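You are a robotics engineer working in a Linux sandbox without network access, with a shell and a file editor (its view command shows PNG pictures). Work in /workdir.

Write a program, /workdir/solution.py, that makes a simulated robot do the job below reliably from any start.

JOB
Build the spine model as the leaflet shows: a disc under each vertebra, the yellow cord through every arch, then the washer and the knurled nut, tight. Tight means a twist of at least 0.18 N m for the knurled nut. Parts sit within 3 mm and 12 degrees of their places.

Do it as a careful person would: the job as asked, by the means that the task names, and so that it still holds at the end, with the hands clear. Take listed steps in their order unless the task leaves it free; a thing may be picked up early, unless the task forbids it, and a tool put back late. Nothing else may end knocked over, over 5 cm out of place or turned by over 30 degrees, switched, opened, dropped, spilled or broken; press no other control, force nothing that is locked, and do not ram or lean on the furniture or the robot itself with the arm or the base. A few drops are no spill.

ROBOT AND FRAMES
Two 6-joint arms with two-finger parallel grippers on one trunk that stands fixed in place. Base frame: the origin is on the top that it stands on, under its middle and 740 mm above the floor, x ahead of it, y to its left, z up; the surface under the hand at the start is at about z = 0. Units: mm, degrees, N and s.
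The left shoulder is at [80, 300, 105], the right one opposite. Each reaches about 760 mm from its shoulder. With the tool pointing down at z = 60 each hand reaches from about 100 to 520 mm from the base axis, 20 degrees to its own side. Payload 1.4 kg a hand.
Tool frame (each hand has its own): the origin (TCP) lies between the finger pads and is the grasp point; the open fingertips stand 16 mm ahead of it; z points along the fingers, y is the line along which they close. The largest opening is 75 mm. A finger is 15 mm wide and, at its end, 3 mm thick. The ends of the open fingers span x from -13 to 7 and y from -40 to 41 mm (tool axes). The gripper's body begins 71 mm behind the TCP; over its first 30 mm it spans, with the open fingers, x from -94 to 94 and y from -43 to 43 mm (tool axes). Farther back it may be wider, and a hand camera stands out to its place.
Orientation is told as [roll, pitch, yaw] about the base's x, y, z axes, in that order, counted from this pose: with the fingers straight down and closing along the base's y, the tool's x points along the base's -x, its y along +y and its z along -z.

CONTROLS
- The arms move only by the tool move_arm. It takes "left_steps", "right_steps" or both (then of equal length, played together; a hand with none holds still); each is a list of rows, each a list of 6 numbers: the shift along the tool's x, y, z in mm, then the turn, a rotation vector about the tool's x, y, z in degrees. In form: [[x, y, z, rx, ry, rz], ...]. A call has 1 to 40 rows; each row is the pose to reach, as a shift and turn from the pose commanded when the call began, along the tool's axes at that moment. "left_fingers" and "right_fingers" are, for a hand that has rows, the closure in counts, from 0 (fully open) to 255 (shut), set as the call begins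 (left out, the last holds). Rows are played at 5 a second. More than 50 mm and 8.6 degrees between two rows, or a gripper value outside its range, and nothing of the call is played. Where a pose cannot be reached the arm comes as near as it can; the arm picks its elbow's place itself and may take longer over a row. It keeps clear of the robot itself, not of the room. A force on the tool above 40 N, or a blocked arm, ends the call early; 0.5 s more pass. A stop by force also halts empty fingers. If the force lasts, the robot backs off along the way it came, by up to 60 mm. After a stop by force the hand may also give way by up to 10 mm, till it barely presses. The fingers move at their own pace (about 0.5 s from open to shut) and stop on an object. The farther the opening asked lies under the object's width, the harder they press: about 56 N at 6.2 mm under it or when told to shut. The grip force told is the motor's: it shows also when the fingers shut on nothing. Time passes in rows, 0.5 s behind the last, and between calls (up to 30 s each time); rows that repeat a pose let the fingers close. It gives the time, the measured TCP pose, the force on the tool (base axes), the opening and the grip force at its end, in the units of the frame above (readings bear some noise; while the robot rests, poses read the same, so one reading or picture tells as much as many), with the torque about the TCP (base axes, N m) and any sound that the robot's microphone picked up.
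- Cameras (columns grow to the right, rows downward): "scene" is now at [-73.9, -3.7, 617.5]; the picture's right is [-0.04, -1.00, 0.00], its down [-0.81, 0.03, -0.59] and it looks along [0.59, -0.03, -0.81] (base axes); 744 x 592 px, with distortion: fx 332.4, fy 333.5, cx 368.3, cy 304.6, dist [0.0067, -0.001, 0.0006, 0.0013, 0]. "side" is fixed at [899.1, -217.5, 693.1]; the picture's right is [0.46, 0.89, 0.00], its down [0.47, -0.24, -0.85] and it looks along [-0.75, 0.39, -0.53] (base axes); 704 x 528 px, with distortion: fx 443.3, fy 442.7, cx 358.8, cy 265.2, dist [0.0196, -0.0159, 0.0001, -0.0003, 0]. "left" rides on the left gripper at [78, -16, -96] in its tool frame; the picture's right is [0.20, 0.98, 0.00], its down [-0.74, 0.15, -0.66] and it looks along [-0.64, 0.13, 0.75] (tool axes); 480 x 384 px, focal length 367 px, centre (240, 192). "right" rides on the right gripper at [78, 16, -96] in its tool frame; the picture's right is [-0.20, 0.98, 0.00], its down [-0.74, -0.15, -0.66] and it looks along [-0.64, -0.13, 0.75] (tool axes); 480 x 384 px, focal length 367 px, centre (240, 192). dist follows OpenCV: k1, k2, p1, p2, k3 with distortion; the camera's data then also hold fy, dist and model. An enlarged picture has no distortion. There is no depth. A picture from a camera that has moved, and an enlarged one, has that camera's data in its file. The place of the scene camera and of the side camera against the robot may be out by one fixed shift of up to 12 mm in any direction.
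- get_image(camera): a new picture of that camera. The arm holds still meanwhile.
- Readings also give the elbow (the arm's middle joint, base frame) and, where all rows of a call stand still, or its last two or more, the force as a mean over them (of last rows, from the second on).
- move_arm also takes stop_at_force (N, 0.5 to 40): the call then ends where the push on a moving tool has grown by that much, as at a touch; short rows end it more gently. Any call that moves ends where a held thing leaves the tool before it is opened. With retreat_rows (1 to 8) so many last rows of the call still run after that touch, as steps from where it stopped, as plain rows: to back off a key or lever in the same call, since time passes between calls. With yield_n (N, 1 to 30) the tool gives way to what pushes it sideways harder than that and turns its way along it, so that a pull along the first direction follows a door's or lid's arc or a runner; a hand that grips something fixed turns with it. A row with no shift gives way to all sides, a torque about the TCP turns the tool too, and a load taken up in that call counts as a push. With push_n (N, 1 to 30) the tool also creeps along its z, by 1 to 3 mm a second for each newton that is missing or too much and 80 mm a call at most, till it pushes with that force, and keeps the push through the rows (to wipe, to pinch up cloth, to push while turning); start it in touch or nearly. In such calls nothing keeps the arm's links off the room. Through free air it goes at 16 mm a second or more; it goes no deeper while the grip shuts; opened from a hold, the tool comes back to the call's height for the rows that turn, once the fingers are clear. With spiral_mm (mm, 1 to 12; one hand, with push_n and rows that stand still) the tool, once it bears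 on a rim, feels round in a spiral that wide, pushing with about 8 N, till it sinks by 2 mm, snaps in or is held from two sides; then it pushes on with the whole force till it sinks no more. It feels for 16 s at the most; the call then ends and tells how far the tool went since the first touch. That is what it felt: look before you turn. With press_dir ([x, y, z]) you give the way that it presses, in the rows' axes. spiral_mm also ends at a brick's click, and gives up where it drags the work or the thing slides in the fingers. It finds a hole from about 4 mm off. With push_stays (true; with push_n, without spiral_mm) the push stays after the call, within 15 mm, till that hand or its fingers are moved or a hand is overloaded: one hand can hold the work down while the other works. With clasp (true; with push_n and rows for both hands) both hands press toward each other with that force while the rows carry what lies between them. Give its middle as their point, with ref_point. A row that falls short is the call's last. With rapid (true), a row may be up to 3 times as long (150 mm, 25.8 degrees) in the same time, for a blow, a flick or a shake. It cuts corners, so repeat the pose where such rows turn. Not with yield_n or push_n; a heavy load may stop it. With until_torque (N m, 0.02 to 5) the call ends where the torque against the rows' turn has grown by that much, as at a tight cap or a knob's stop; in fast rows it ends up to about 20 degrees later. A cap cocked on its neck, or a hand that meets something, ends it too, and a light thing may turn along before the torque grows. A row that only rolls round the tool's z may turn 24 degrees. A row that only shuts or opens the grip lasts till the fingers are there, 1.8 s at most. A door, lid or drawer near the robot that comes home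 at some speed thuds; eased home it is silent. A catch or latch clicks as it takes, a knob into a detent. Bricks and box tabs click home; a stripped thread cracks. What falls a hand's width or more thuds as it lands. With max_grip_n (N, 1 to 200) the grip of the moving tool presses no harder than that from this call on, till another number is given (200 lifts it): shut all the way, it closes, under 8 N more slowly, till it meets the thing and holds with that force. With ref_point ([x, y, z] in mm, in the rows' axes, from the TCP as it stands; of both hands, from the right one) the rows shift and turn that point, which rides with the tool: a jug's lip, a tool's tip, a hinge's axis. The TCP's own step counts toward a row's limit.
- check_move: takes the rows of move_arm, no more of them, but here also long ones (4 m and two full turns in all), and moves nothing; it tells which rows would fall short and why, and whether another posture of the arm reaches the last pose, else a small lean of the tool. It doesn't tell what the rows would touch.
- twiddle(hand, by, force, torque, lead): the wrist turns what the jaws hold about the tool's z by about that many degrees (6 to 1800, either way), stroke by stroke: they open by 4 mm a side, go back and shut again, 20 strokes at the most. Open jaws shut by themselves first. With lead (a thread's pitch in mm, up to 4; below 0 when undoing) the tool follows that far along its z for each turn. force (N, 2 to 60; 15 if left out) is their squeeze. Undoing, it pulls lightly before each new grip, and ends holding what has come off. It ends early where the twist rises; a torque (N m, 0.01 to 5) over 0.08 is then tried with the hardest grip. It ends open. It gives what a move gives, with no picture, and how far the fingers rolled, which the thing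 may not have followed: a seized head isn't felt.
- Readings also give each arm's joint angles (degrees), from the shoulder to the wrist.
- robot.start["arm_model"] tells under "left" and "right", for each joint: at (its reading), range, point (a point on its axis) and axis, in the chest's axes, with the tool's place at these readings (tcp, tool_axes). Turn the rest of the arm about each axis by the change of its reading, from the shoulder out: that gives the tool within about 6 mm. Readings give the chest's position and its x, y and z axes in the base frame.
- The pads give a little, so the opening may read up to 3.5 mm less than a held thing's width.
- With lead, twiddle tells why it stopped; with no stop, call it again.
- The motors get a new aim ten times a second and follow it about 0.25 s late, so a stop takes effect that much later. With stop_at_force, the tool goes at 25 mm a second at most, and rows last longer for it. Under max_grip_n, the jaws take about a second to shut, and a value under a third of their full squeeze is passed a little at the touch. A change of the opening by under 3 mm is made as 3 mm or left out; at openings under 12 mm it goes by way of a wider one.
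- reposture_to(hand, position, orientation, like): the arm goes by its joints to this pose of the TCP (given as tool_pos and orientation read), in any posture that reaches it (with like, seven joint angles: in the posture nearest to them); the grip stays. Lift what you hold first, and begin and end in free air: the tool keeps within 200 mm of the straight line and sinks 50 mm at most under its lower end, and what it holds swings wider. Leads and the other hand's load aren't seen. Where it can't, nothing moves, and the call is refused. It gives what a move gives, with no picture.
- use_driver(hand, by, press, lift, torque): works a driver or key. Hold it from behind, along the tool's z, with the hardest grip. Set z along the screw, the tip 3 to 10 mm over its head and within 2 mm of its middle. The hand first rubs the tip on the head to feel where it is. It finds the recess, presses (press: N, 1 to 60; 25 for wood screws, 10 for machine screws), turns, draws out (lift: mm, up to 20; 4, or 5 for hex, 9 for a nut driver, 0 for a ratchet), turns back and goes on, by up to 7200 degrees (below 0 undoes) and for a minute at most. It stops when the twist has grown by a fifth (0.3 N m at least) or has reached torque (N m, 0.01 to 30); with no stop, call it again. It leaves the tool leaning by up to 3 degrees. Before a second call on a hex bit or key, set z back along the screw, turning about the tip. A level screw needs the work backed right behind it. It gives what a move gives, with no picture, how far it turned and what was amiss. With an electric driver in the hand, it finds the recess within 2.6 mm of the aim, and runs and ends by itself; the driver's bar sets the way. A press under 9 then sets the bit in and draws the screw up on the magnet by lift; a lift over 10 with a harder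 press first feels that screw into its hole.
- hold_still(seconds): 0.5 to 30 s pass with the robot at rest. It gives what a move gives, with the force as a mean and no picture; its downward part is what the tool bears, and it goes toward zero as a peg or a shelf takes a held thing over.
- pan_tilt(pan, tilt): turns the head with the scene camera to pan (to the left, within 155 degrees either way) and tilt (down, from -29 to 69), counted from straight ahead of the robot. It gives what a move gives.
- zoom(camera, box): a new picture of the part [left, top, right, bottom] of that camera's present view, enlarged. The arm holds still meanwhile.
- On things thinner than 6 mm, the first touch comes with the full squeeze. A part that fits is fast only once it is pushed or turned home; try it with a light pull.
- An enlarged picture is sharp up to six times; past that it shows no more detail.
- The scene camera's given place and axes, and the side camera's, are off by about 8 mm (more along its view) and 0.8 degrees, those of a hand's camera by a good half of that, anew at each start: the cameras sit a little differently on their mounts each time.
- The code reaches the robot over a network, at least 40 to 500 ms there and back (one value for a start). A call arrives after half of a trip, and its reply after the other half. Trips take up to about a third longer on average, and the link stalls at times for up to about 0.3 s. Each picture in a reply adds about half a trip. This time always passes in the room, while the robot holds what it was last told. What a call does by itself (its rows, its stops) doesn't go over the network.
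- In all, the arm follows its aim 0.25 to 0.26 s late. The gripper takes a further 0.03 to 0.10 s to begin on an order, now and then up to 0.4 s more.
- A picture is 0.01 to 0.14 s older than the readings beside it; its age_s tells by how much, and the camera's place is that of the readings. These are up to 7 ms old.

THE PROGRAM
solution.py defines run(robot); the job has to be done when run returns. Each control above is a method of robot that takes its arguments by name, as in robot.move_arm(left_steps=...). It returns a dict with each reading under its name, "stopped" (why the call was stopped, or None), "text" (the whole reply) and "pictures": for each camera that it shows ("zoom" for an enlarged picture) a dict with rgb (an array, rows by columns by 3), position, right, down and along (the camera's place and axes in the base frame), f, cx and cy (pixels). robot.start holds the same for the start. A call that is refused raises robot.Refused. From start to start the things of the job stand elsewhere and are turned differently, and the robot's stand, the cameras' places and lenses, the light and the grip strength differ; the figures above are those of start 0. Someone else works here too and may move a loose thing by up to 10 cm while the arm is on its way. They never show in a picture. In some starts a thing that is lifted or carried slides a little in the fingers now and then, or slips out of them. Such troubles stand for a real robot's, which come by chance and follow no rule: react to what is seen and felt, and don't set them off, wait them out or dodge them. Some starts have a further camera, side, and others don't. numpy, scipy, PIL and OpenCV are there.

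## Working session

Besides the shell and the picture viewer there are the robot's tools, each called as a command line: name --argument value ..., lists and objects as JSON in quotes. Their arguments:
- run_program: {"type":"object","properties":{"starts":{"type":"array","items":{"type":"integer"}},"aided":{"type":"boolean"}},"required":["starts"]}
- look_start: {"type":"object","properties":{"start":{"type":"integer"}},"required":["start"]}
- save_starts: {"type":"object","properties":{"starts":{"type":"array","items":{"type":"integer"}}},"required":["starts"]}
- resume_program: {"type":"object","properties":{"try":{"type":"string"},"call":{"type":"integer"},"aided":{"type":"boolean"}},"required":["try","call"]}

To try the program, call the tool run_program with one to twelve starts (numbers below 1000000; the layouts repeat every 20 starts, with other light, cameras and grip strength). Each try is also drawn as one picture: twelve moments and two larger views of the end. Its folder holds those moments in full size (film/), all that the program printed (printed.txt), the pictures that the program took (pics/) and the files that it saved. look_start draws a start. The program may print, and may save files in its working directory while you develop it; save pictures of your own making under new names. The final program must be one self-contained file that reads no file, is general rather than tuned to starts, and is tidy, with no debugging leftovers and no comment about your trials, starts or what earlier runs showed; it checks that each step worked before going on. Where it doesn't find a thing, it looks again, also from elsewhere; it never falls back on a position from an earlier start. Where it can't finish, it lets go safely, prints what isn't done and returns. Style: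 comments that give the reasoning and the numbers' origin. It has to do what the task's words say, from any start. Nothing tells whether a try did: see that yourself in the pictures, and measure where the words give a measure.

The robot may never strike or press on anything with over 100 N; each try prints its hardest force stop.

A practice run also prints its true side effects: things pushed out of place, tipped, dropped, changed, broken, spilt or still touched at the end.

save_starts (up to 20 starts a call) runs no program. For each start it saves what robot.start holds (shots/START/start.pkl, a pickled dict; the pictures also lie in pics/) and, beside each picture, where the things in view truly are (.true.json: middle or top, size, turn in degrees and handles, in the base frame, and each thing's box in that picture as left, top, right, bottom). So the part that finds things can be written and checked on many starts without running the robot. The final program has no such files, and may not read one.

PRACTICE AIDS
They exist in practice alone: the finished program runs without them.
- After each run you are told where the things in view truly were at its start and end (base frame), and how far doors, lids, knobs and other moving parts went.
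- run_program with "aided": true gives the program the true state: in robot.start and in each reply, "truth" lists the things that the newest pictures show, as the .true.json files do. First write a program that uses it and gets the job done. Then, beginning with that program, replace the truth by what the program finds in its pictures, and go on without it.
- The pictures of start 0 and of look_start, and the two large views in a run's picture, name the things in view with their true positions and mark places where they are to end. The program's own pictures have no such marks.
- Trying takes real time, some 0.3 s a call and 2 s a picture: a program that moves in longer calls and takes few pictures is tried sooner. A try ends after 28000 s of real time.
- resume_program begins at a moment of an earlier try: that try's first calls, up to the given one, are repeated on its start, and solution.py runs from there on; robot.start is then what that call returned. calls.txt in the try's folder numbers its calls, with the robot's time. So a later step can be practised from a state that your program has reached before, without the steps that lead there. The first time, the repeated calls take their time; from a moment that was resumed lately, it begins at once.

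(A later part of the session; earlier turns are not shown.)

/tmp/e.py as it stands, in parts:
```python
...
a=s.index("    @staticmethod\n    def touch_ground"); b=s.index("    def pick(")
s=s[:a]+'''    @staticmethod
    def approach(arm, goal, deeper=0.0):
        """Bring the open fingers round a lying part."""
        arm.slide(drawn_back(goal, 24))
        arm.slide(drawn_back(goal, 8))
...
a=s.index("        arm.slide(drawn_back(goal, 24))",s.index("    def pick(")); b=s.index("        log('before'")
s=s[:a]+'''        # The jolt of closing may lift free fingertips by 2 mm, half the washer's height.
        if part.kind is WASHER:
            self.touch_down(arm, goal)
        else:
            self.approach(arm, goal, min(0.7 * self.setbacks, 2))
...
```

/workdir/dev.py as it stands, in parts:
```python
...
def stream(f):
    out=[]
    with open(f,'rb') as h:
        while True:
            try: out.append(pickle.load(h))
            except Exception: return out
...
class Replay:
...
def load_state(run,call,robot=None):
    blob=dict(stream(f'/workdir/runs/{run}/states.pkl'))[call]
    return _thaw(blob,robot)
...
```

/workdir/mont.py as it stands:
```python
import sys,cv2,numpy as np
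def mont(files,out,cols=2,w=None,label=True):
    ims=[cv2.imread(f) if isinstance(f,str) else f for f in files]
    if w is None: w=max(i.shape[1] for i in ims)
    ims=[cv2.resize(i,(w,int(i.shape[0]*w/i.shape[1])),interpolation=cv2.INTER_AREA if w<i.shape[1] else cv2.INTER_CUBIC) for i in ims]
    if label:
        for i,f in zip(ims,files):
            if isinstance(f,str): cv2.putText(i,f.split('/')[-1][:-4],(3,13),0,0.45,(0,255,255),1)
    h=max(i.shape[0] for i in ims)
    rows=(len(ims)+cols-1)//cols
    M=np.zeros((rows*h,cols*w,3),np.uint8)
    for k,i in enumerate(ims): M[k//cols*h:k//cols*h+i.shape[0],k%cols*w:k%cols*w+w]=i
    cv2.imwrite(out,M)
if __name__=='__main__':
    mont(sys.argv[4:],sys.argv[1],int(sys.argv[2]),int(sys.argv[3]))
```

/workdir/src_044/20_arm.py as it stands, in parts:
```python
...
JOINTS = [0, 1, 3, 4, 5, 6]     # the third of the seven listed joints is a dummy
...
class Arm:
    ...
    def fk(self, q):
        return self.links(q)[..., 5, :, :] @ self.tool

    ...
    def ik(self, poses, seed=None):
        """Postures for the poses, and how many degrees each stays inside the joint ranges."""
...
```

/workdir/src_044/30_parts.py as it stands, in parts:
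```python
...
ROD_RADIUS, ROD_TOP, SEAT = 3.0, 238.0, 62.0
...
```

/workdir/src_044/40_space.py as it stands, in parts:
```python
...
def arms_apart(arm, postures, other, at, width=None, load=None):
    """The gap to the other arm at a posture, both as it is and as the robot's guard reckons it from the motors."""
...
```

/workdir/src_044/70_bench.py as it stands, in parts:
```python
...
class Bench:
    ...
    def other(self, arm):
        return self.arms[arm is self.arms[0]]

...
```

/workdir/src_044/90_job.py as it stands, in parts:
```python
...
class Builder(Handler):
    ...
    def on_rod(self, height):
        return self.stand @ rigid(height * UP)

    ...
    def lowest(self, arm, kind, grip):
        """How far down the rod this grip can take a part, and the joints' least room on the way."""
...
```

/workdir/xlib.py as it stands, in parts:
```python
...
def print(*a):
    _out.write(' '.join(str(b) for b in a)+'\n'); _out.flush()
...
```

```bash
cd /workdir && cat py && sed -n 1,80p dev.py | cut -c1-220
```

```text
#!/bin/bash
# py 'code' : run with dev namespace
cd /workdir; python3 -c "from dev import *
$1"
"""offline helpers: import the modules in src as one namespace"""
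import glob,pickle,json,numpy as np
np.set_printoptions(precision=2,suppress=True,linewidth=200)
for _f in sorted(glob.glob('/workdir/src/*.py')): exec(compile(open(_f).read(),_f,'exec'),globals())
class Fake:
    class Refused(Exception): pass
    def __init__(s,n): s.start=pickle.load(open(f'/workdir/shots/{n}/start.pkl','rb'))
def truth(n):
    T={}
    for f in sorted(glob.glob(f'/workdir/shots/{n}/pics/*.true.json')):
        for t in json.load(open(f))['things']:
            if 'centre' in t: T[(t['name'],tuple(t['centre']))]=t
    return list(T.values())
import pickle as _pickle, os
from mont import mont
_state={'n':0,'clock':0,'shown':'/tmp/shown.pkl'}
exec(open('/workdir/show.py').read())
quiet={'trim','found','cal'}
def log(*a): a[0] in quiet or print('[%d]'%_state['n'],*['%.2f'%b if isinstance(b,(float,np.floating)) else b for b in a])
def stream(f):
    out=[]
    with open(f,'rb') as h:
        while True:
            try: out.append(pickle.load(h))
            except Exception: return out
def decode(r):
    r=dict(r); r['pictures']={k:{**p,'rgb':cv2.imdecode(p['rgb'],1)} for k,p in r['pictures'].items()}; return r
class End(BaseException): pass
class Replay:
    class Refused(Exception): pass
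    def __init__(s,run):
        s.calls=stream(f'/workdir/runs/{run}/replay.pkl'); s.start=decode(s.calls[0][2]); s.i=0; _state['n']=0
    def __getattr__(s,name):
        def f(**kw):
            s.i+=1
            if s.i>=len(s.calls) or s.calls[s.i][0]!=name: raise End(s.i,name)
            if 'refused' in s.calls[s.i][2]: raise s.Refused(s.calls[s.i][2]['refused'])
            _state['n']+=1; return decode(s.calls[s.i][2])
        return f
def fresh():
    if os.path.exists('/tmp/shown.pkl'): os.remove('/tmp/shown.pkl')
def sheet(f='/tmp/shown.pkl',sel=lambda n,t:True,cols=6,w=300,most=30):
    L=[cv2.imdecode(i,1) for n,t,i in stream(f) if sel(n,t)]; print(len(L),'shown'); mont(L[:most],'/tmp/a.png',cols,w)
def true_parts(n):
    out=[]
    for t in truth(n%20):
        k=next((k for k in ORDER if k.name in t['name']),None)
        if k is None: continue
        c=np.array(t['centre'],float)
        if k in VERTEBRAE: c-=26.5*level(t['yaw']+90)
        out.append((k,c,wrap(t['yaw']+90),t['tilt']))
    return out
def miss(n,part):
    m=(part.place+part.top)/2
    k,c,yaw,tilt=min((t for t in true_parts(n) if t[0] is part.kind),key=lambda t:np.linalg.norm(t[1]-m))
    return m-c,(wrap(part.yaw-yaw) if k in VERTEBRAE else 0),tilt

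def load_state(run,call,robot=None):
    blob=dict(stream(f'/workdir/runs/{run}/states.pkl'))[call]
    return _thaw(blob,robot)
def checkpoint(job): pass
def at_call(run,call,src=None):
    """job as it was at a checkpoint, wired to the recorded replies that follow"""
    r=Replay(run); first=r.calls[0][1].get('first',0); r.i=call-first; _state['n']=call
    return load_state(src or run,call,r)
def pics(run,calls,cols=3,w=480):
    C=stream(f'/workdir/runs/{run}/replay.pkl'); first=C[0][1].get('first',0); ims=[]
    for n in calls:
        if not 0<n-first<len(C) or 'refused' in C[n-first][2]: continue
        for p in decode(C[n-first][2])['pictures'].values():
            im=np.ascontiguousarray(p['rgb'][:,:,::-1] if p['down'][2]<0 else p['rgb'][::-1,::-1,::-1]); cv2.putText(im,str(n),(3,15),0,.55,(255,0,255),2); ims.append(im)
    print(len(ims),'pictures'); mont(ims,'/tmp/a.png',cols,w)
```

```bash
cd /workdir && python3 - <<'E'
import pickle,numpy as np
np.set_printoptions(precision=2,suppress=True,linewidth=200)
for s,ns in ((126,(235,236,237)),(128,(126,127,128,129))):
    f=open(f'runs/045_start{s}/replay.pkl','rb'); k=0
    while True:
        try: name,kw,r=pickle.load(f)
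        except EOFError: break
        if k in ns or (k>ns[0] and k<=ns[-1]+1):
            print(s,k,name,{a:(np.array(b)[[0,-1]] if 'steps' in a else b) for a,b in kw.items()}, len(next(iter(kw.values()))) if kw else '')
            print('   ',r.get('text',r)[:900] if 'text' in r else r)
        if 'refused' not in r: k+=1
        if k>ns[-1]+1: break
E
```

```text
126 235 move_arm {'right_steps': array([[ 1.02, -0.01,  0.89,  0.  , -0.  ,  0.  ],
       [12.85, -0.1 , 11.17, -0.  , -0.  ,  0.  ]])} 6
    clock: 456.0
left_tool_pos: [316.0, 107.9, 284.6]
left_orientation: [-1.2, -45.3, -85.0]
left_force: [-2.8, 0.3, -2.3]
left_torque: [-0.02, -0.08, 0.04]
left_width: 53.0
left_grasp_force: 0.5
left_joint angles: [22.6, 1.7, 0.0, 70.7, 83.8, 50.2, -54.2]
left_elbow: [86.1, 289.0, 368.9]
right_tool_pos: [332.5, 1.6, 227.5]
right_orientation: [-0.4, -48.9, 3.3]
right_force: [0.5, 2.5, 2.1]
right_torque: [0.0, 0.0, -0.02]
right_width: 46.2
right_grasp_force: 22.6
right_joint angles: [59.3, 9.3, 0.0, 79.0, 59.4, 128.9, 44.5]
right_elbow: [92.1, -246.1, 366.0]
right joints allow a turn about the tool's z of: [70.0, 0.0]
chest position: [0.0, 0.0, 105.1]
chest axes: [[1.0, 0.0, 0.0], [0.0, 1.0, 0.0], [0.0, 0.0, 1.0]]
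head pan, tilt: [9.6, 50.4]
126 236 move_arm {'right_steps': array([[ 1.38,  0.01,  1.22,  0.  ,  0.  ,  0.  ],
       [48.33, -0.37, 42.01,  0.  ,  0.  ,  0.  ]])} 13
    clock: 457.5
left_tool_pos: [315.9, 107.9, 284.5]
left_orientation: [-1.2, -45.3, -85.0]
left_force: [-1.4, 0.8, -2.5]
left_torque: [-0.02, -0.09, -0.03]
left_width: 53.0
left_grasp_force: 0.3
left_joint angles: [22.6, 1.7, 0.0, 70.7, 83.9, 50.3, -54.2]
left_elbow: [86.1, 289.0, 368.9]
right_tool_pos: [332.4, 1.8, 225.9]
right_orientation: [0.2, -49.1, 2.9]
right_force: [0.1, 1.8, 3.0]
right_torque: [0.0, -0.01, -0.04]
right_width: 46.2
right_grasp_force: 22.4
right_joint angles: [59.3, 8.8, 0.0, 80.2, 58.2, 128.9, 44.5]
right_elbow: [91.1, -248.0, 366.1]
right hand out of reach, approached as far as the arm can: row 3 (row 3: the arm would meet the other arm; short by 7.0 mm and 0.0 degrees)
right joints allow a turn about the tool's z of: [70.0, 0.0]
chest position: [0.0, 0.0, 105.1]
chest axes: [[1.0, 0.0, 0.0], [0.0, 1.0, 0.0], [0.0, 0.0, 1.0]]
head pan, tilt: [9.6, 50.4]
126 237 reposture_to {'hand': 'right', 'position': [332.41031320569056, 1.7791643776046158, 225.87488311734796], 'orientation': [0.2167267469156852, -49.110895892304086, 2.893104273622026], 'like': [59.32725792410539, 8.814660192200162, 0.0, 80.20173034041488, 58.2323027435087, 128.89233503546058, 44.48745555925815]} 5
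    {'refused': 'it found no way there; nothing moved', 'wall': 691.9986612796783, 'pictures': {}}
126 237 move_arm {'right_steps': array([[  0.25,  -0.66,  -0.28,   0.92,   0.94,  -1.03],
       [-50.49,   0.08, -44.03,   1.19,   1.33,  -1.21]])} 9
    clock: 460.5
left_tool_pos: [315.9, 107.9, 284.5]
left_orientation: [-1.2, -45.3, -85.0]
left_force: [-1.3, -0.2, -1.7]
left_torque: [-0.04, -0.02, -0.03]
left_width: 53.0
left_grasp_force: 0.0
left_joint angles: [22.6, 1.7, 0.0, 70.7, 83.9, 50.3, -54.2]
left_elbow: [86.1, 289.0, 368.9]
right_tool_pos: [331.9, 0.1, 294.1]
right_orientation: [-1.1, -48.4, 4.0]
right_force: [-1.6, -2.4, -2.9]
right_torque: [0.0, -0.01, -0.03]
right_width: 46.2
right_grasp_force: 22.8
right_joint angles: [59.2, 17.3, 0.0, 51.8, 79.0, 128.7, 44.3]
right_elbow: [110.0, -215.1, 357.0]
right joints allow a turn about the tool's z of: [70.0, -170.0]
chest position: [0.0, 0.0, 105.1]
chest axes: [[1.0, 0.0, 0.0], [0.0, 1.0, 0.0], [0.0, 0.0, 1.0]]
head pan, tilt: [9.6, 50.4]
126 238 move_arm {'right_steps': array([[0, 0, 0, 0, 0, 0],
       [0, 0, 0, 0, 0, 0]]), 'right_fingers': 255} 5
    clock: 462.3
left_tool_pos: [315.9, 107.9, 284.5]
left_orientation: [-1.2, -45.3, -85.0]
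left_force: [-1.3, -0.4, -2.1]
left_mean force: [-0.96, 0.54, -1.71]
left_torque: [0.0, -0.05, 0.03]
left_width: 53.0
left_grasp_force: 0.0
left_joint angles: [22.6, 1.7, 0.0, 70.7, 83.9, 50.3, -54.2]
left_elbow: [86.1, 289.0, 368.9]
right_tool_pos: [331.9, 0.1, 294.1]
right_orientation: [-1.1, -48.4, 4.0]
right_force: [-1.3, -1.9, -2.5]
right_mean force: [-0.68, -2.22, -2.84]
right_torque: [0.06, -0.02, -0.01]
right_width: 46.2
right_grasp_force: 22.5
right_joint angles: [59.2, 17.3, 0.0, 51.9, 79.0, 128.7, 44.3]
right_elbow: [110.0, -215.1, 357.0]
right joints allow a turn about the tool's z of: [70.0, -170.0]
chest position: [0.0, 0.0, 105.1]
chest axes: [[1.0, 0.0, 0.0], [0.0, 1.0, 0.0], [0.0, 0.0, 1.0]]
head pan, tilt: [9.6, 50.4]
128 126 move_arm {'right_steps': array([[ 1.07, -0.  ,  0.84,  0.  , -0.  ,  0.  ],
       [13.49, -0.03, 10.49, -0.  , -0.  ,  0.  ]])} 6
    clock: 261.4
left_tool_pos: [318.7, 111.5, 287.1]
left_orientation: [-3.3, -48.7, -82.2]
left_force: [-1.1, 0.4, -2.0]
left_torque: [-0.04, -0.06, 0.0]
left_width: 74.9
left_grasp_force: 0.0
left_joint angles: [19.9, 0.8, 0.0, 72.5, 82.4, 46.3, -53.9]
left_elbow: [81.9, 291.9, 368.9]
right_tool_pos: [335.2, 6.5, 235.5]
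right_orientation: [0.1, -51.9, 2.8]
right_force: [-0.5, 3.2, 1.4]
right_torque: [-0.01, -0.01, -0.03]
right_width: 48.2
right_grasp_force: 21.5
right_joint angles: [60.3, 9.1, 0.0, 79.1, 57.3, 131.5, 44.0]
right_elbow: [91.0, -246.0, 365.9]
right joints allow a turn about the tool's z of: [70.0, 0.0]
chest position: [0.2, -0.1, 104.8]
chest axes: [[1.0, 0.0, 0.0], [0.0, 1.0, 0.0], [0.0, 0.0, 1.0]]
head pan, tilt: [6.3, 51.5]
128 127 move_arm {'right_steps': array([[ 0.19,  0.87,  4.76,  0.89,  0.91, -1.13],
       [ 6.83,  2.65,  7.49,  0.77,  0.8 , -0.98]])} 30
    clock: 263.1
left_tool_pos: [318.7, 111.5, 287.1]
left_orientation: [-3.3, -48.7, -82.3]
left_force: [-2.5, 0.1, -0.8]
left_torque: [-0.01, -0.01, -0.01]
left_width: 74.9
left_grasp_force: 0.0
left_joint angles: [19.9, 0.8, 0.0, 72.5, 82.4, 46.3, -53.9]
left_elbow: [81.9, 291.9, 368.9]
right_tool_pos: [335.7, 6.5, 234.8]
right_orientation: [-0.3, -51.7, 3.5]
right_force: [-2.1, -0.9, -1.1]
right_torque: [0.01, -0.03, -0.05]
right_width: 48.2
right_grasp_force: 21.7
right_joint angles: [60.2, 9.2, 0.0, 79.0, 57.3, 131.2, 43.5]
right_elbow: [91.0, -246.0, 365.9]
right hand out of reach, approached as far as the arm can: row 4 (row 4: the arm would meet the other arm; short by 10.0 mm and 1.0 degrees)
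right joints allow a turn about the tool's z of: [70.0, 0.0]
chest position: [0.2, -0.1, 104.8]
chest axes: [[1.0, 0.0, 0.0], [0.0, 1.0, 0.0], [0.0, 0.0, 1.0]]
head pan, tilt: [6.3, 51.5]
128 128 reposture_to {'hand': 'right', 'position': [335.7234001603537, 6.4931370788129925, 234.77924225203444], 'orientation': [-0.2943668064753353, -51.70373687383048, 3.5045492810542864], 'like': [60.21596100884472, 9.170071585984662, 0.0, 78.9837317134796, 57.31484420036826, 131.20675823553816, 43.51323190778606]} 5
    clock: 264.2
left_tool_pos: [318.7, 111.5, 287.1]
left_orientation: [-3.3, -48.7, -82.3]
left_force: [-1.7, 0.0, -0.9]
left_torque: [-0.01, 0.02, 0.0]
left_width: 74.9
left_grasp_force: 0.0
left_joint angles: [19.9, 0.8, 0.0, 72.5, 82.4, 46.3, -53.9]
left_elbow: [81.9, 291.9, 368.9]
right_tool_pos: [335.2, 6.9, 234.9]
right_orientation: [-0.2, -51.6, 3.5]
right_force: [-0.2, -1.1, -0.5]
right_torque: [0.05, -0.01, -0.02]
right_width: 48.2
right_grasp_force: 21.5
right_joint angles: [60.3, 9.1, 0.0, 79.0, 57.3, 131.1, 43.6]
right_elbow: [91.0, -246.0, 365.9]
chest position: [0.2, -0.1, 104.8]
chest axes: [[1.0, 0.0, 0.0], [0.0, 1.0, 0.0], [0.0, 0.0, 1.0]]
head pan, tilt: [6.3, 51.5]
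128 129 move_arm {'right_steps': array([[ -6.3 ,   1.72,  -3.47,   0.22,  -0.65,   0.34],
       [-54.88,   1.89, -44.12,   0.89,  -0.76,   0.  ]])} 9
    clock: 267.0
left_tool_pos: [318.7, 111.5, 287.1]
left_orientation: [-3.3, -48.7, -82.3]
left_force: [-1.5, -0.9, -2.6]
left_torque: [0.01, -0.03, 0.04]
left_width: 74.9
left_grasp_force: 0.0
left_joint angles: [19.9, 0.8, 0.0, 72.5, 82.4, 46.3, -53.9]
left_elbow: [81.9, 291.9, 368.9]
right_tool_pos: [334.7, 6.8, 304.2]
right_orientation: [-0.1, -51.8, 3.4]
right_force: [0.4, -2.3, -3.1]
right_torque: [0.05, 0.0, 0.03]
right_width: 48.2
right_grasp_force: 21.5
right_joint angles: [60.4, 17.2, 0.0, 51.4, 76.7, 131.3, 43.6]
right_elbow: [109.0, -215.1, 357.1]
right joints allow a turn about the tool's z of: [70.0, -170.0]
chest position: [0.2, -0.1, 104.8]
chest axes: [[1.0, 0.0, 0.0], [0.0, 1.0, 0.0], [0.0, 0.0, 1.0]]
head pan, tilt: [6.3, 51.5]
128 130 move_arm {'right_steps': array([[0, 0, 0, 0, 0, 0],
       [0, 0, 0, 0, 0, 0]]), 'right_fingers': 255} 5
    clock: 268.9
left_tool_pos: [318.7, 111.5, 287.1]
left_orientation: [-3.3, -48.7, -82.3]
left_force: [-0.8, -0.4, -1.3]
left_mean force: [-1.52, 0.31, -1.68]
left_torque: [0.05, -0.02, -0.01]
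left_width: 74.9
left_grasp_force: 0.1
left_joint angles: [19.9, 0.8, 0.0, 72.5, 82.4, 46.3, -53.9]
left_elbow: [81.9, 291.9, 368.9]
right_tool_pos: [334.7, 6.8, 304.2]
right_orientation: [0.0, -51.8, 3.4]
right_force: [-1.0, -2.3, -1.8]
right_mean force: [-0.49, -2.16, -2.42]
right_torque: [0.05, 0.01, 0.02]
right_width: 48.2
right_grasp_force: 21.7
right_joint angles: [60.4, 17.2, 0.0, 51.4, 76.7, 131.3, 43.6]
right_elbow: [108.1, -214.7, 356.9]
right joints allow a turn about the tool's z of: [70.0, -170.0]
chest position: [0.2, -0.1, 104.8]
chest axes: [[1.0, 0.0, 0.0], [0.0, 1.0, 0.0], [0.0, 0.0, 1.0]]
head pan, tilt: [6.3, 51.5]
```

```bash
cd /workdir && cat src/40_space.py
```

```text
# --------------------------------------------------------- keeping clear

# A finger in the tool frame, from pictures of one hand by the other: at each z its
# flared edge's x and its thickness. Its other edge runs straight, at FINGER_EDGE.
FINGER = [(16, -4, 3), (10, -9, 4.5), (5, -13, 5.5), (0, -17, 6.5), (-7, -23, 8), (-15, -31, 10),
          (-25, -42, 13), (-35, -54, 16), (-45, -68, 20), (-58, -91, 24)]
FINGER_EDGE = 7.0
LINK_BALLS = 11         # so many of an arm's balls, the last ones, lie behind the hand
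# The hull of its last 36 mm as its own camera shows it, from the inner corner at that edge.
FINGERTIP = np.array([(-1.3, 0, 0), (0, 0, -1.3), (0, 2.5, 0), (-11, 0, 0), (-11, 2.5, 0), (0, -0.5, -16),
                      (0, 5.5, -16), (0, -1, -36), (0, 8.9, -36), (-41, -1, -36)])


def hand_balls(side, width):
    """Balls (centre, radius) that fill the fingers, the gripper's body and its camera."""
    out = []
    for z, flare, thick in FINGER:
        r = thick / 2
        for x in np.linspace(flare + r, FINGER_EDGE - r, int((FINGER_EDGE - flare) / max(r * 1.3, 4)) + 1):
            out += [(x, s * (width / 2 + r), min(z, 16 - r), r) for s in (-1, 1)]
    out += [(-85, y, -69, 6) for y in range(-24, 25, 8)]
    out += [(x, y, -75, 12) for x in range(-72, 1, 14) for y in (-32, -16, 0, 16, 32)]
    out += [(-84, 0, -96, 15)] + [(-44, 0, z, 32) for z in (-110, -140, -170)]
    out += [(x, -side * (x + 14) * 0.18, -116, 7) for x in range(0, 75, 12)]
    return np.array(out + [(89, -side * 19, -110, 18)])


def arm_balls(arm, postures, width=None, load=None):
    """Centres (for each posture) and radii of the balls of hand and load, then of the links."""
    links = arm.links(postures)
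    hand = hand_balls(arm.side, arm.width if width is None else width)
    if load:
        held = load[0].kind.shape.balls
        hand = np.vstack([hand, np.c_[apply(load[1], held[:, :3]), held[:, 3]]])
    p = arm.points
    groups = [(5, apply(arm.tool, hand[:, :3]), hand[:, 3]),
              (3, np.array([p[3], p[4], p[4] + 25 * arm.axes[4]]), [48, 42, 42]),
              (2, np.linspace(p[2], p[3], 6)[:-1] + [0, 0, 30], [62, 45, 45, 45, 45]),
              (1, np.linspace(p[1], p[2], 5)[1:-1], [45] * 3)]
    centres = [balls @ links[:, j, :3, :3].transpose(0, 2, 1) + links[:, None, j, :3, 3] for j, balls, _ in groups]
    return np.concatenate(centres, axis=1), np.concatenate([radii for *_, radii in groups])


def clearance(arm, postures, things, width=None, load=None, floor=MAT_TOP):
    """For each posture, the least gap up to 40 mm to the things, each a (shape, pose) or the other arm."""
    centres, radii = arm_balls(arm, postures, width, load)
    gaps = np.minimum(centres[..., 2] - floor - radii, 40)
    for thing in things:
        if isinstance(thing, Arm):
            gaps[:, 0] = np.minimum(gaps[:, 0], arms_apart(arm, postures, thing, thing.q, width, load))
            continue
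        shape, pose = thing
        local = (centres - pose[:3, 3]) @ pose[:3, :3]
        near = np.maximum(shape.low - local, local - shape.high).max(axis=2) - radii < gaps
        if near.any():
            gaps[near] = np.minimum(gaps[near], shape.distance(local[near]) - np.broadcast_to(radii, near.shape)[near])
    # The robot's guard, which goes by the motors, keeps the hand off its own upper arm and off a box round either base.
    elbow = arm.links(postures)[:, 1] @ np.r_[arm.points[2], 1]
    own = [np.linalg.norm(centres - arm.points[1] - s * (elbow[:, None, :3] - arm.points[1]), axis=2) - 55
           for s in (0, 0.2, 0.4, 0.6)]
    own += [beyond(np.abs(each - arm.points[0] * [1, side, 0]) - [50, 112, 80]) for side in (-1, 1)
            for each in (centres, arm_balls(arm, postures - arm.offset, width, load)[0])]
    gaps[:, :-LINK_BALLS] = np.minimum(gaps, np.min(own, axis=0) - radii)[:, :-LINK_BALLS]
    return gaps.min(axis=1)


def arms_apart(arm, postures, other, at, width=None, load=None):
    """The gap to the other arm at a posture, both as it is and as the robot's guard reckons it from the motors."""
    gaps = []
    for as_read in (0, 1):
        mine, my_radii = arm_balls(arm, postures - as_read * arm.offset, width, load)
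        theirs, their_radii = arm_balls(other, at[None] - as_read * other.offset, load=other.load)
        theirs, their_radii = np.vstack([theirs[0], other.points[:2]]), np.r_[their_radii, 55, 55]
        apart = cdist(mine.reshape(-1, 3), theirs) - their_radii
        gaps.append((apart.min(axis=1).reshape(len(postures), -1) - my_radii).min(axis=1) - 5)
    return np.minimum(*gaps)


def dense(way, step=1.5):
    """The corners of a way in joint space, joined by postures this many degrees apart."""
    legs = [np.linspace(a, b, int(np.abs(b - a).max() / step) + 2)[1:] for a, b in zip(way[:-1], way[1:])]
    return np.vstack(legs)


def find_way(arm, goal, things, margin=14.0):
    """Postures from here to the goal that keep the margin, or what the two ends have of it."""
    ends = np.array([arm.q, goal])
    at_ends = clearance(arm, ends, things, load=arm.load)

    def free(a, b):
        way = dense([a, b])
        # The margin is asked in full from 12 degrees away from either end.
        away = np.abs(way[:, None] - ends).max(axis=2) / 12
        needed = np.minimum(margin, (at_ends - 1 + away * (margin - np.minimum(at_ends, 0))).min(axis=1))
        return all((clearance(arm, way[k::4], things, load=arm.load) >= needed[k::4]).all()
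                   for k in range(min(4, len(way))))

    if free(*ends):
        return dense(ends)
    # Two trees grow from the ends toward random postures, mostly near the direct way.
    random = np.random.default_rng(0)
    trees = [[[ends[0]]], [[ends[1]]]]
    for attempt in range(700):
        near = ends[0] + random.random() * (ends[1] - ends[0])
        target = near + random.normal(size=6) * (10 + attempt / 10) + [0, -10, 10, 0, 0, 0]
        if arm.room(target) < 3 or clearance(arm, target[None], things, load=arm.load)[0] < margin:
            continue
        reached = []
        for tree in trees:
            branch = min(tree, key=lambda b: np.abs(b[-1] - target).max())
            for start in (tree[0], branch)[:1 + (branch is not tree[0])]:
                if free(start[-1], target):
                    tree.append(start + [target])
                    reached.append(tree[-1])
                    break
        if len(reached) == 2:
            way = reached[0] + reached[1][-2::-1]
            for k in range(len(way) - 2, 0, -1):
                if free(way[k - 1], way[k + 1]):
                    del way[k]
            return dense(way)
    raise Trouble(f'the {arm.name} arm finds no free way')
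```

```bash
cd /workdir && cat > t30.py <<'E'
from dev import *
import sys
for run in sorted(glob.glob('runs/045_start*')):
    run=run.split('/')[1]
    lines=open(f'runs/{run}/out.txt').read().splitlines()
    lines=[l for l in lines if ' trim ' not in l]
    S=dict(stream(f'runs/{run}/states.pkl'))
    r=Replay(run)
    out=[]
    for i,l in enumerate(lines):
        if l.endswith('checkpoint') and 'beside' in lines[i-1]:
            n=int(l[1:].split()[0])
            job=load_state(run,n,r)
            arm=next(a for a in job.arms if a.load); o=job.other(arm)
            kind=arm.load[0].kind
            grip=np.linalg.inv(arm.load[1])
            end=min(job.lowest(arm,kind,grip)[0],max(job.seat,ROD_TOP-60))
            hs=np.linspace(ROD_TOP,end,20)
            q=arm.ik(np.array([job.on_rod(h)@grip for h in hs]),arm.aim)[0]
            g=arms_apart(arm,q,o,o.q,load=arm.load)
            out.append('%d:%.0f@%.0f'%(n,g.min(),hs[g.argmin()]))
    print(run,*out)
E
python3 t30.py
```

```text
045_start120 87:49@179 131:39@178 158:52@179 186:18@181 213:53@181 244:39@177 272:50@181 315:23@183 345:50@186 374:25@194 404:31@238 434:67@238
045_start121 88:56@179 117:24@198 145:48@175 177:55@190 209:53@170 253:33@177 280:54@172 322:28@183 350:61@189 380:57@194 410:73@238 436:65@227
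045_start122 82:59@193 109:54@187 137:39@141 165:24@181 194:46@147 222:30@171 250:57@190 294:25@179 323:50@186 352:51@194 381:14@238 406:71@238
045_start123 82:51@190 109:46@193 138:32@170 167:42@190 195:52@193 223:28@177 251:41@172 297:19@187 325:39@186 364:58@194 393:31@217 420:58@227
045_start125 78:63@187 126:45@174 174:74@238 203:39@130 232:58@153 260:41@171 289:53@155 333:30@179 363:56@186 391:49@201 421:26@238 447:68@227
045_start126 89:58@190 117:52@195 146:52@170 175:32@200 203:55@174 231:15@188 250:35@199 277:63@190 319:6@187 347:59@186 376:53@194 406:66@238 432:65@227
045_start128 89:59@174 121:9@200 142:46@136 170:58@164 198:32@170 226:55@168 254:41@160 281:55@168 327:27@171 355:58@186 383:58@194 412:65@238 438:66@238
045_start131 82:39@168 111:39@198 142:42@170 172:46@174 201:49@172 245:20@177 272:47@168 301:43@191 347:53@186 378:46@194 412:30@238 441:61@235
045_start132 88:59@170 117:67@130 145:69@187 173:40@190 202:65@168 230:43@205 257:70@190 301:39@171 329:63@186 360:54@194 394:68@238 419:77@238
045_start135 84:62@179 115:41@184 143:66@158 171:40@170 200:70@164 229:54@160 257:68@177 284:49@167 313:53@186 340:46@194 373:73@238 404:62@238
045_start138 88:56@195 133:43@174 160:71@238 188:41@174 216:50@190 246:42@171 275:69@238 303:54@167 330:67@238 359:43@194 387:70@238 413:70@238
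045_start139 88:52@181 115:50@184 142:53@181 173:14@175 201:40@163 244:52@177 273:37@164 319:48@199 347:42@186 375:48@201 406:26@238 436:61@227
```

```bash
cd /workdir; ls runs/045_start120/film | head -50; grep -l "2204\|2263" -r runs/037_start1*/ --include=*.json --include=*.txt | head
```

```text
00_0s.png
01_53s.png
02_92s.png
03_134s.png
04_194s.png
05_273s.png
06_426s.png
07_593s.png
08_777s.png
09_912s.png
10_1070s.png
11_1216s.png
```

View /workdir/runs/045_start120/film.png

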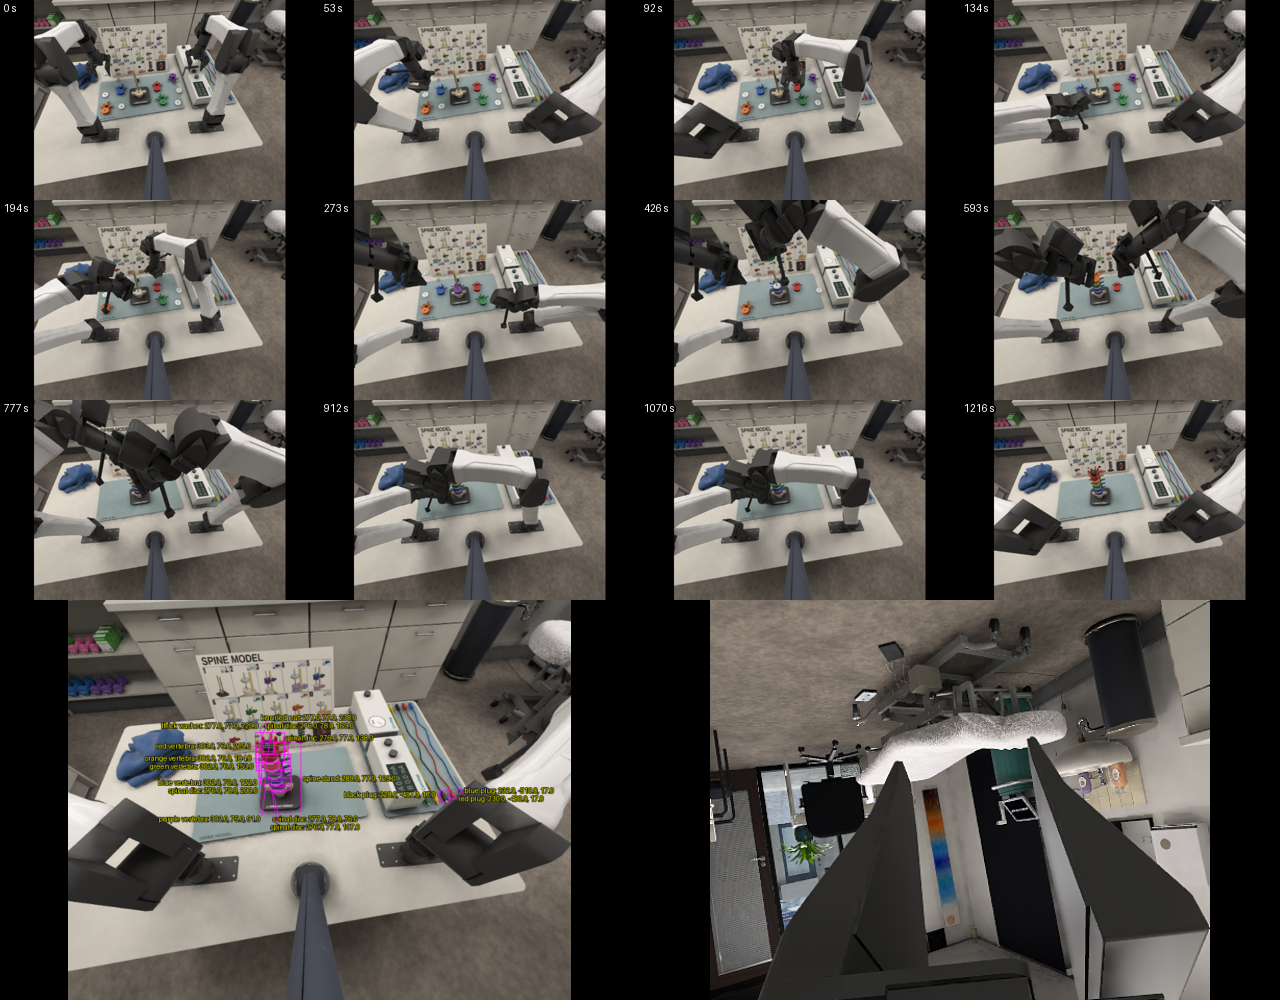

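```bash
cd /workdir && cat t24.py; grep -v " trim " runs/045_start120/out.txt | grep -E "steady|swing|stroke|tighten|nut " | tail -40 | cut -c1-220
```

```text
from dev import *
import re
# start: nut yaw start, stand yaw start, nut yaw end, stand yaw end
T={100:(-105,-85,166,-95),101:(-77,-85,-129,-87),102:(-76,-88,-141,-88),104:(-146,97,158,97),107:(130,-89,38,-91),109:(-61,-86,-158,-86),110:(-70,-93,-136,-95),113:(157,-89,52,-94),114:(-23,-90,-143,-90),116:(76,-94,-3,-94),117:(-119,-83,-173,-84),118:(177,-97,137,-97)}
for s,(n0,s0,n1,s1) in T.items():
    run=f'037_start{s}'; L=open(f'runs/{run}/out.txt').read().splitlines()
    k=max(i for i,l in enumerate(L) if 'fetch nut' in l); name=L[k].split()[4]
    num=lambda l:int(l[1:].split()[0])
    g=num(next(l for l in L[k:] if '] gripped' in l)); low=num([l for l in L[k:] if '] lower' in l][-1])
    ck=num([l for l in L if 'checkpoint' in l][-1])
    R=Replay(run); J=load_state(run,ck,R); arm=[a for a in J.arms if a.name==name][0]
    calls=[c for c in R.calls if 'refused' not in c[2]]
    h=[heading(arm.fk(np.array(calls[c][2][name+'_joint angles'])[JOINTS]+arm.offset)) for c in (g,low)]
    placed=n0+h[1]-h[0]
    print(s,name,'turned',round(2160+wrap((s1-n1)-(s0-placed))))
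[14 14s] found nut 0.74 [441.12 108.4   10.  ] 0.00 0.00
[410 741s] fetch nut left 2.05 [422.01  92.47   9.49] az -50.00 above 21.26
[413 746s] look nut 0.82 [424.88  90.39   9.83] [ 2.87 -2.08  0.34] 1.46 0.00
[440 790s] seated nut 0.73 [-0.39  0.15  0.32] [0.   0.   1.07]
[450 810s] steady left [254.2  128.8   37.91] [ 0.23 -0.71 -0.67] [-2.34  1.64  2.05] 1.10 [-0.3, -1.0, 13.4]
[454 815s] swing right [123.31] [-4.69]
[459 824s] nut -4.69 0.73 [-0.5   0.11  2.82] [281.71  74.67 239.82]
[461 827s] nut 59.31 0.72 [0.29 1.09 1.2 ] [282.5   75.65 238.2 ]
[463 831s] nut 123.31 0.73 [-1.22  1.14  0.67] [280.99  75.71 237.67]
[466 840s] stroke 2160.00 127.55 25.80 0.00
[470 854s] stroke 2032.45 127.94 26.20 0.00
[474 868s] stroke 1904.50 127.47 27.00 0.00
[478 883s] stroke 1777.04 127.88 27.40 0.00
[482 897s] stroke 1649.15 128.03 27.40 0.00
[486 912s] stroke 1521.12 128.02 25.50 0.00
[490 926s] stroke 1393.10 127.75 25.80 0.00
[494 941s] stroke 1265.35 127.91 26.60 0.00
[498 955s] stroke 1137.44 127.86 27.40 0.00
[502 969s] stroke 1009.59 128.08 27.40 0.00
[506 984s] stroke 881.51 127.89 25.80 0.00
[510 998s] stroke 753.62 127.67 25.80 0.00
[514 1013s] stroke 625.95 127.69 26.20 0.00
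[518 1027s] stroke 498.26 128.06 27.00 0.00
[522 1041s] stroke 370.20 127.71 27.40 0.00
[526 1056s] stroke 242.48 127.77 27.00 0.00
[530 1070s] stroke 114.71 127.56 25.50 0.00
[618 1186s] tighten 0.01 [0.   0.13 0.27 0.26 0.19 0.24 0.32 0.23 0.2  0.3  0.19 0.   0.21 0.26 0.21 0.32 0.32] 25.10 56.30
[618 1186s] stroke -12.85 97.94 25.10 0.32
[621 1190s] nut -4.69 0.60 [-3.23 -3.66  2.59] [278.5   71.69 234.79]
[623 1193s] nut 59.31 0.62 [-2.9  -0.23  1.29] [278.83  75.11 233.49]
[625 1197s] nut 123.31 0.18 [5.61 0.29 3.27] [287.34  75.63 235.46]
```

```bash
cd /workdir && sed -e 's/037_/045_/' -e 's/^T=.*/T={120:(-105,-85,177,-92),121:(-77,-85,-133,-88),122:(-76,-88,-136,-88),123:(-82,-82,-146,-83),125:(-96,-90,-145,-90),126:(23,-89,-47,-89),128:(128,-87,64,-87),131:(109,-86,50,-87),132:(162,-84,64,-91),135:(164,-95,110,-96),138:(177,-97,0,-97),139:(-26,-86,-97,-87)}/' t24.py > t31.py && python3 t31.py; for s in 120 121 122 123 125 126 128 131 132 135 138 139; do echo $s $(grep -E "stage nut|shift nut|nut is not|fetch nut" runs/045_start$s/out.txt | cut -c1-70); done
```

```text
120 left turned 2223
121 right turned 2215
122 right turned 2237
123 right turned 2222
125 right turned 2221
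126 right turned 2241
128 left turned 2217
131 right turned 2219
132 left turned 2228
135 right turned 2224
138 left turned 1999
139 right turned 2226
120 [410 741s] fetch nut left 2.05 [422.01 92.47 9.49] az -50.00 above
121 [416 791s] fetch nut right 1.68 [ 493.26 -112.9 8.23] az 20.00 abo
122 [387 641s] fetch nut right 1.25 [486.07 -11.8 9.28] az 30.00 above
123 [399 660s] fetch nut right 1.86 [428.95 -37.01 9.61] az 40.00 above
125 [428 768s] fetch nut right 2.00 [450.7 -95.8 8.64] az 30.00 above
126 [412 790s] fetch nut right 1.50 [ 511.8 -109.71 9.07] az 20.00 abo
128 [418 816s] fetch nut left 1.29 [489. 30.31 9.51] az -40.00 above
131 [420 686s] fetch nut right 2.10 [ 441.51 -101.3 8.95] az 30.00 abo
132 [400 696s] fetch nut left 1.54 [496.9 88.11 9.55] az -30.00 above
135 [383 756s] fetch nut right 2.10 [ 457.92 -134.57 9.88] az 20.00 abo
138 [393 668s] fetch nut left 0.98 [484.38 42.35 9.82] az -80.00 above
139 [413 807s] fetch nut right 1.79 [471.46 -90.87 9.6 ] az 30.00 above
```

```bash
cd /workdir && grep -v " trim " runs/045_start138/out.txt | awk '/fetch nut/{f=1} f' | cut -c1-200
```

```text
[393 668s] fetch nut left 0.98 [484.38  42.35   9.82] az -80.00 above 21.26
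[396 673s] look nut 0.83 [484.69  39.35   9.69] [ 0.31 -3.   -0.14] 0.63 0.00
[399 677s] arrived [ 1.44 -0.91  1.03]
[400 678s] before 0.75 0.62 -0.06 [484.69  39.35   9.69]
[401 681s] gripped 25.90 27.40 25.90 [ 1.32 -0.91 -0.04]
[404 689s] checkpoint
[407 691s] seen right 0.63 [-0.28 -0.85  0.35] [0. 0. 0.]
[409 693s] seen right 0.58 [-0.19 -0.3  -0.02] [ 0. -0. -0.]
[410 693s] seen left 0.60 [ 0.05  0.33 -0.11] [0. 0. 0.]
[410 693s] beside [-2.02  2.17  0.  ] [-0.08  0.16 -0.  ] 16.42
[412 694s] seen right 0.57 [1.03 0.02 0.03] [-0.  0. -0.]
[413 694s] seen left 0.61 [-0.15  0.16  0.09] [-0.  0. -0.]
[413 694s] beside [ 0.09 -0.9   0.  ] [-0.12  0.14  0.  ] 7.68
[413 694s] checkpoint
[414 697s] lower 229.00 [0.57 0.57 5.05] [-0.1, 0.0, 1.4]
[415 704s] lower 229.00 [ 1.66 -0.33 -1.1 ] [-1.1, -0.6, 0.4]
[416 704s] lower 227.00 [ 1.7  -0.1  -0.47] [1.7, -3.1, -0.3]
[420 709s] seated nut 0.83 [ 0.04  1.19 -1.28] [ 0.    0.   -1.94]
[420 709s] checkpoint
[430 730s] steady right [317.94  10.39  37.91] [ 0.31  0.68 -0.67] [ 2.06 -0.59  0.63] 0.95 [-1.7, 0.3, 11.3]
[434 734s] checkpoint
[434 734s] swing left [24.66] [-103.34]
[439 744s] nut -103.34 0.62 [-0.71  0.82 -0.07] [348.5   63.71 236.93]
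[441 747s] nut -39.34 0.70 [-0.19  1.16  0.35] [349.02  64.05 237.35]
[443 751s] nut 24.66 0.75 [-0.5   1.89 -0.13] [348.71  64.77 236.87]
[446 760s] stroke 2160.00 127.96 25.80 0.00
[450 774s] stroke 2032.04 127.97 25.90 0.00
[454 788s] stroke 1904.07 128.12 26.10 0.00
[458 802s] stroke 1775.95 127.89 26.90 0.00
[462 816s] stroke 1648.06 127.97 27.40 0.00
[466 830s] stroke 1520.09 127.60 27.40 0.00
[470 844s] stroke 1392.49 127.81 25.60 0.00
[474 858s] stroke 1264.68 127.85 25.80 0.00
[478 873s] stroke 1136.83 127.72 25.90 0.00
[482 887s] stroke 1009.12 128.04 26.90 0.00
[486 901s] stroke 881.07 127.70 27.40 0.00
[490 916s] stroke 753.37 128.11 27.40 0.00
[494 929s] stroke 625.26 127.65 27.40 0.00
[498 944s] stroke 497.61 127.91 25.60 0.00
[502 958s] stroke 369.70 127.98 25.80 0.00
[506 972s] stroke 241.72 128.09 25.90 0.00
[510 986s] stroke 113.63 127.90 26.10 0.00
[534 1024s] tighten 0.03 [ 0.    0.    0.    0.02 -0.01  0.02  0.02  0.06  0.07] 26.70 53.20
[534 1024s] stroke -14.27 119.87 26.70 0.07
[572 1074s] tighten 0.02 [0.   0.2  0.17 0.25 0.26 0.33 0.39] 25.30 52.80
[572 1074s] stroke -134.14 41.01 25.30 0.36
[575 1079s] nut -103.34 0.45 [-0.96 -0.84  0.12] [347.78  63.34 231.06]
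[577 1082s] nut -39.34 0.55 [-0.68  0.05  0.32] [348.07  64.22 231.25]
[579 1086s] nut 24.66 0.67 [0.1  1.01 0.16] [348.85  65.18 231.09]
[585 1104s] cpu 45.66 wall 5788.42
```

```bash
cd /workdir && cat > t32.py <<'E'
from dev import *
import dev
dev.log=lambda *a:None
for run in sorted(glob.glob('runs/045_start*')):
    run=run.split('/')[1]
    lines=[l for l in open(f'runs/{run}/out.txt').read().splitlines() if ' trim ' not in l]
    num=lambda l:int(l[1:].split()[0])
    R=Replay(run); calls=[c for c in R.calls if 'refused' not in c[2]]
    out=[]
    for i,l in enumerate(lines):
        if '] stage' in l or '] shift' in l:
            ck=num([x for x in lines[:i] if 'checkpoint' in x][-1])
            J=load_state(run,ck,R)
            name='left' if ' left ' in l else 'right'; arm=[a for a in J.arms if a.name==name][0]
            g=num(next(x for x in lines[i:] if '] gripped' in x or 'TROUBLE' in x))
            look=next(x for x in lines[i:] if '] before' in x)
            z0=float(look.split('[')[-1].strip(']').split()[2])
            o=next(k for k in range(g+1,len(calls)) if name+'_fingers' in calls[k][1])
            z=[arm.fk(np.array(calls[c][2][name+'_joint angles'])[JOINTS]+arm.offset)[2,3] for c in (g,o-1)]
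            out.append('%s %.1f(z0 %.1f)'%(l.split()[3],z[1]-z[0]+z0-10,z0))
    print(run,*out)
E
python3 t32.py
```

```text
045_start120 purple 1.5(z0 10.8) orange 0.6(z0 11.3)
045_start121 green 4.5(z0 15.0) orange 2.3(z0 11.8)
045_start122 orange 2.4(z0 11.8)
045_start123 orange 3.6(z0 13.5)
045_start125 purple 4.0(z0 8.9) orange 2.8(z0 13.1)
045_start126 orange 1.4(z0 12.0)
045_start128 orange 2.0(z0 12.2)
045_start131 green 2.0(z0 12.8) disc 0.8(z0 11.1)
045_start132 orange 2.2(z0 11.9)
045_start135
045_start138 purple 1.9(z0 10.5)
045_start139 green 2.4(z0 12.4) orange 7.2(z0 11.5)
```

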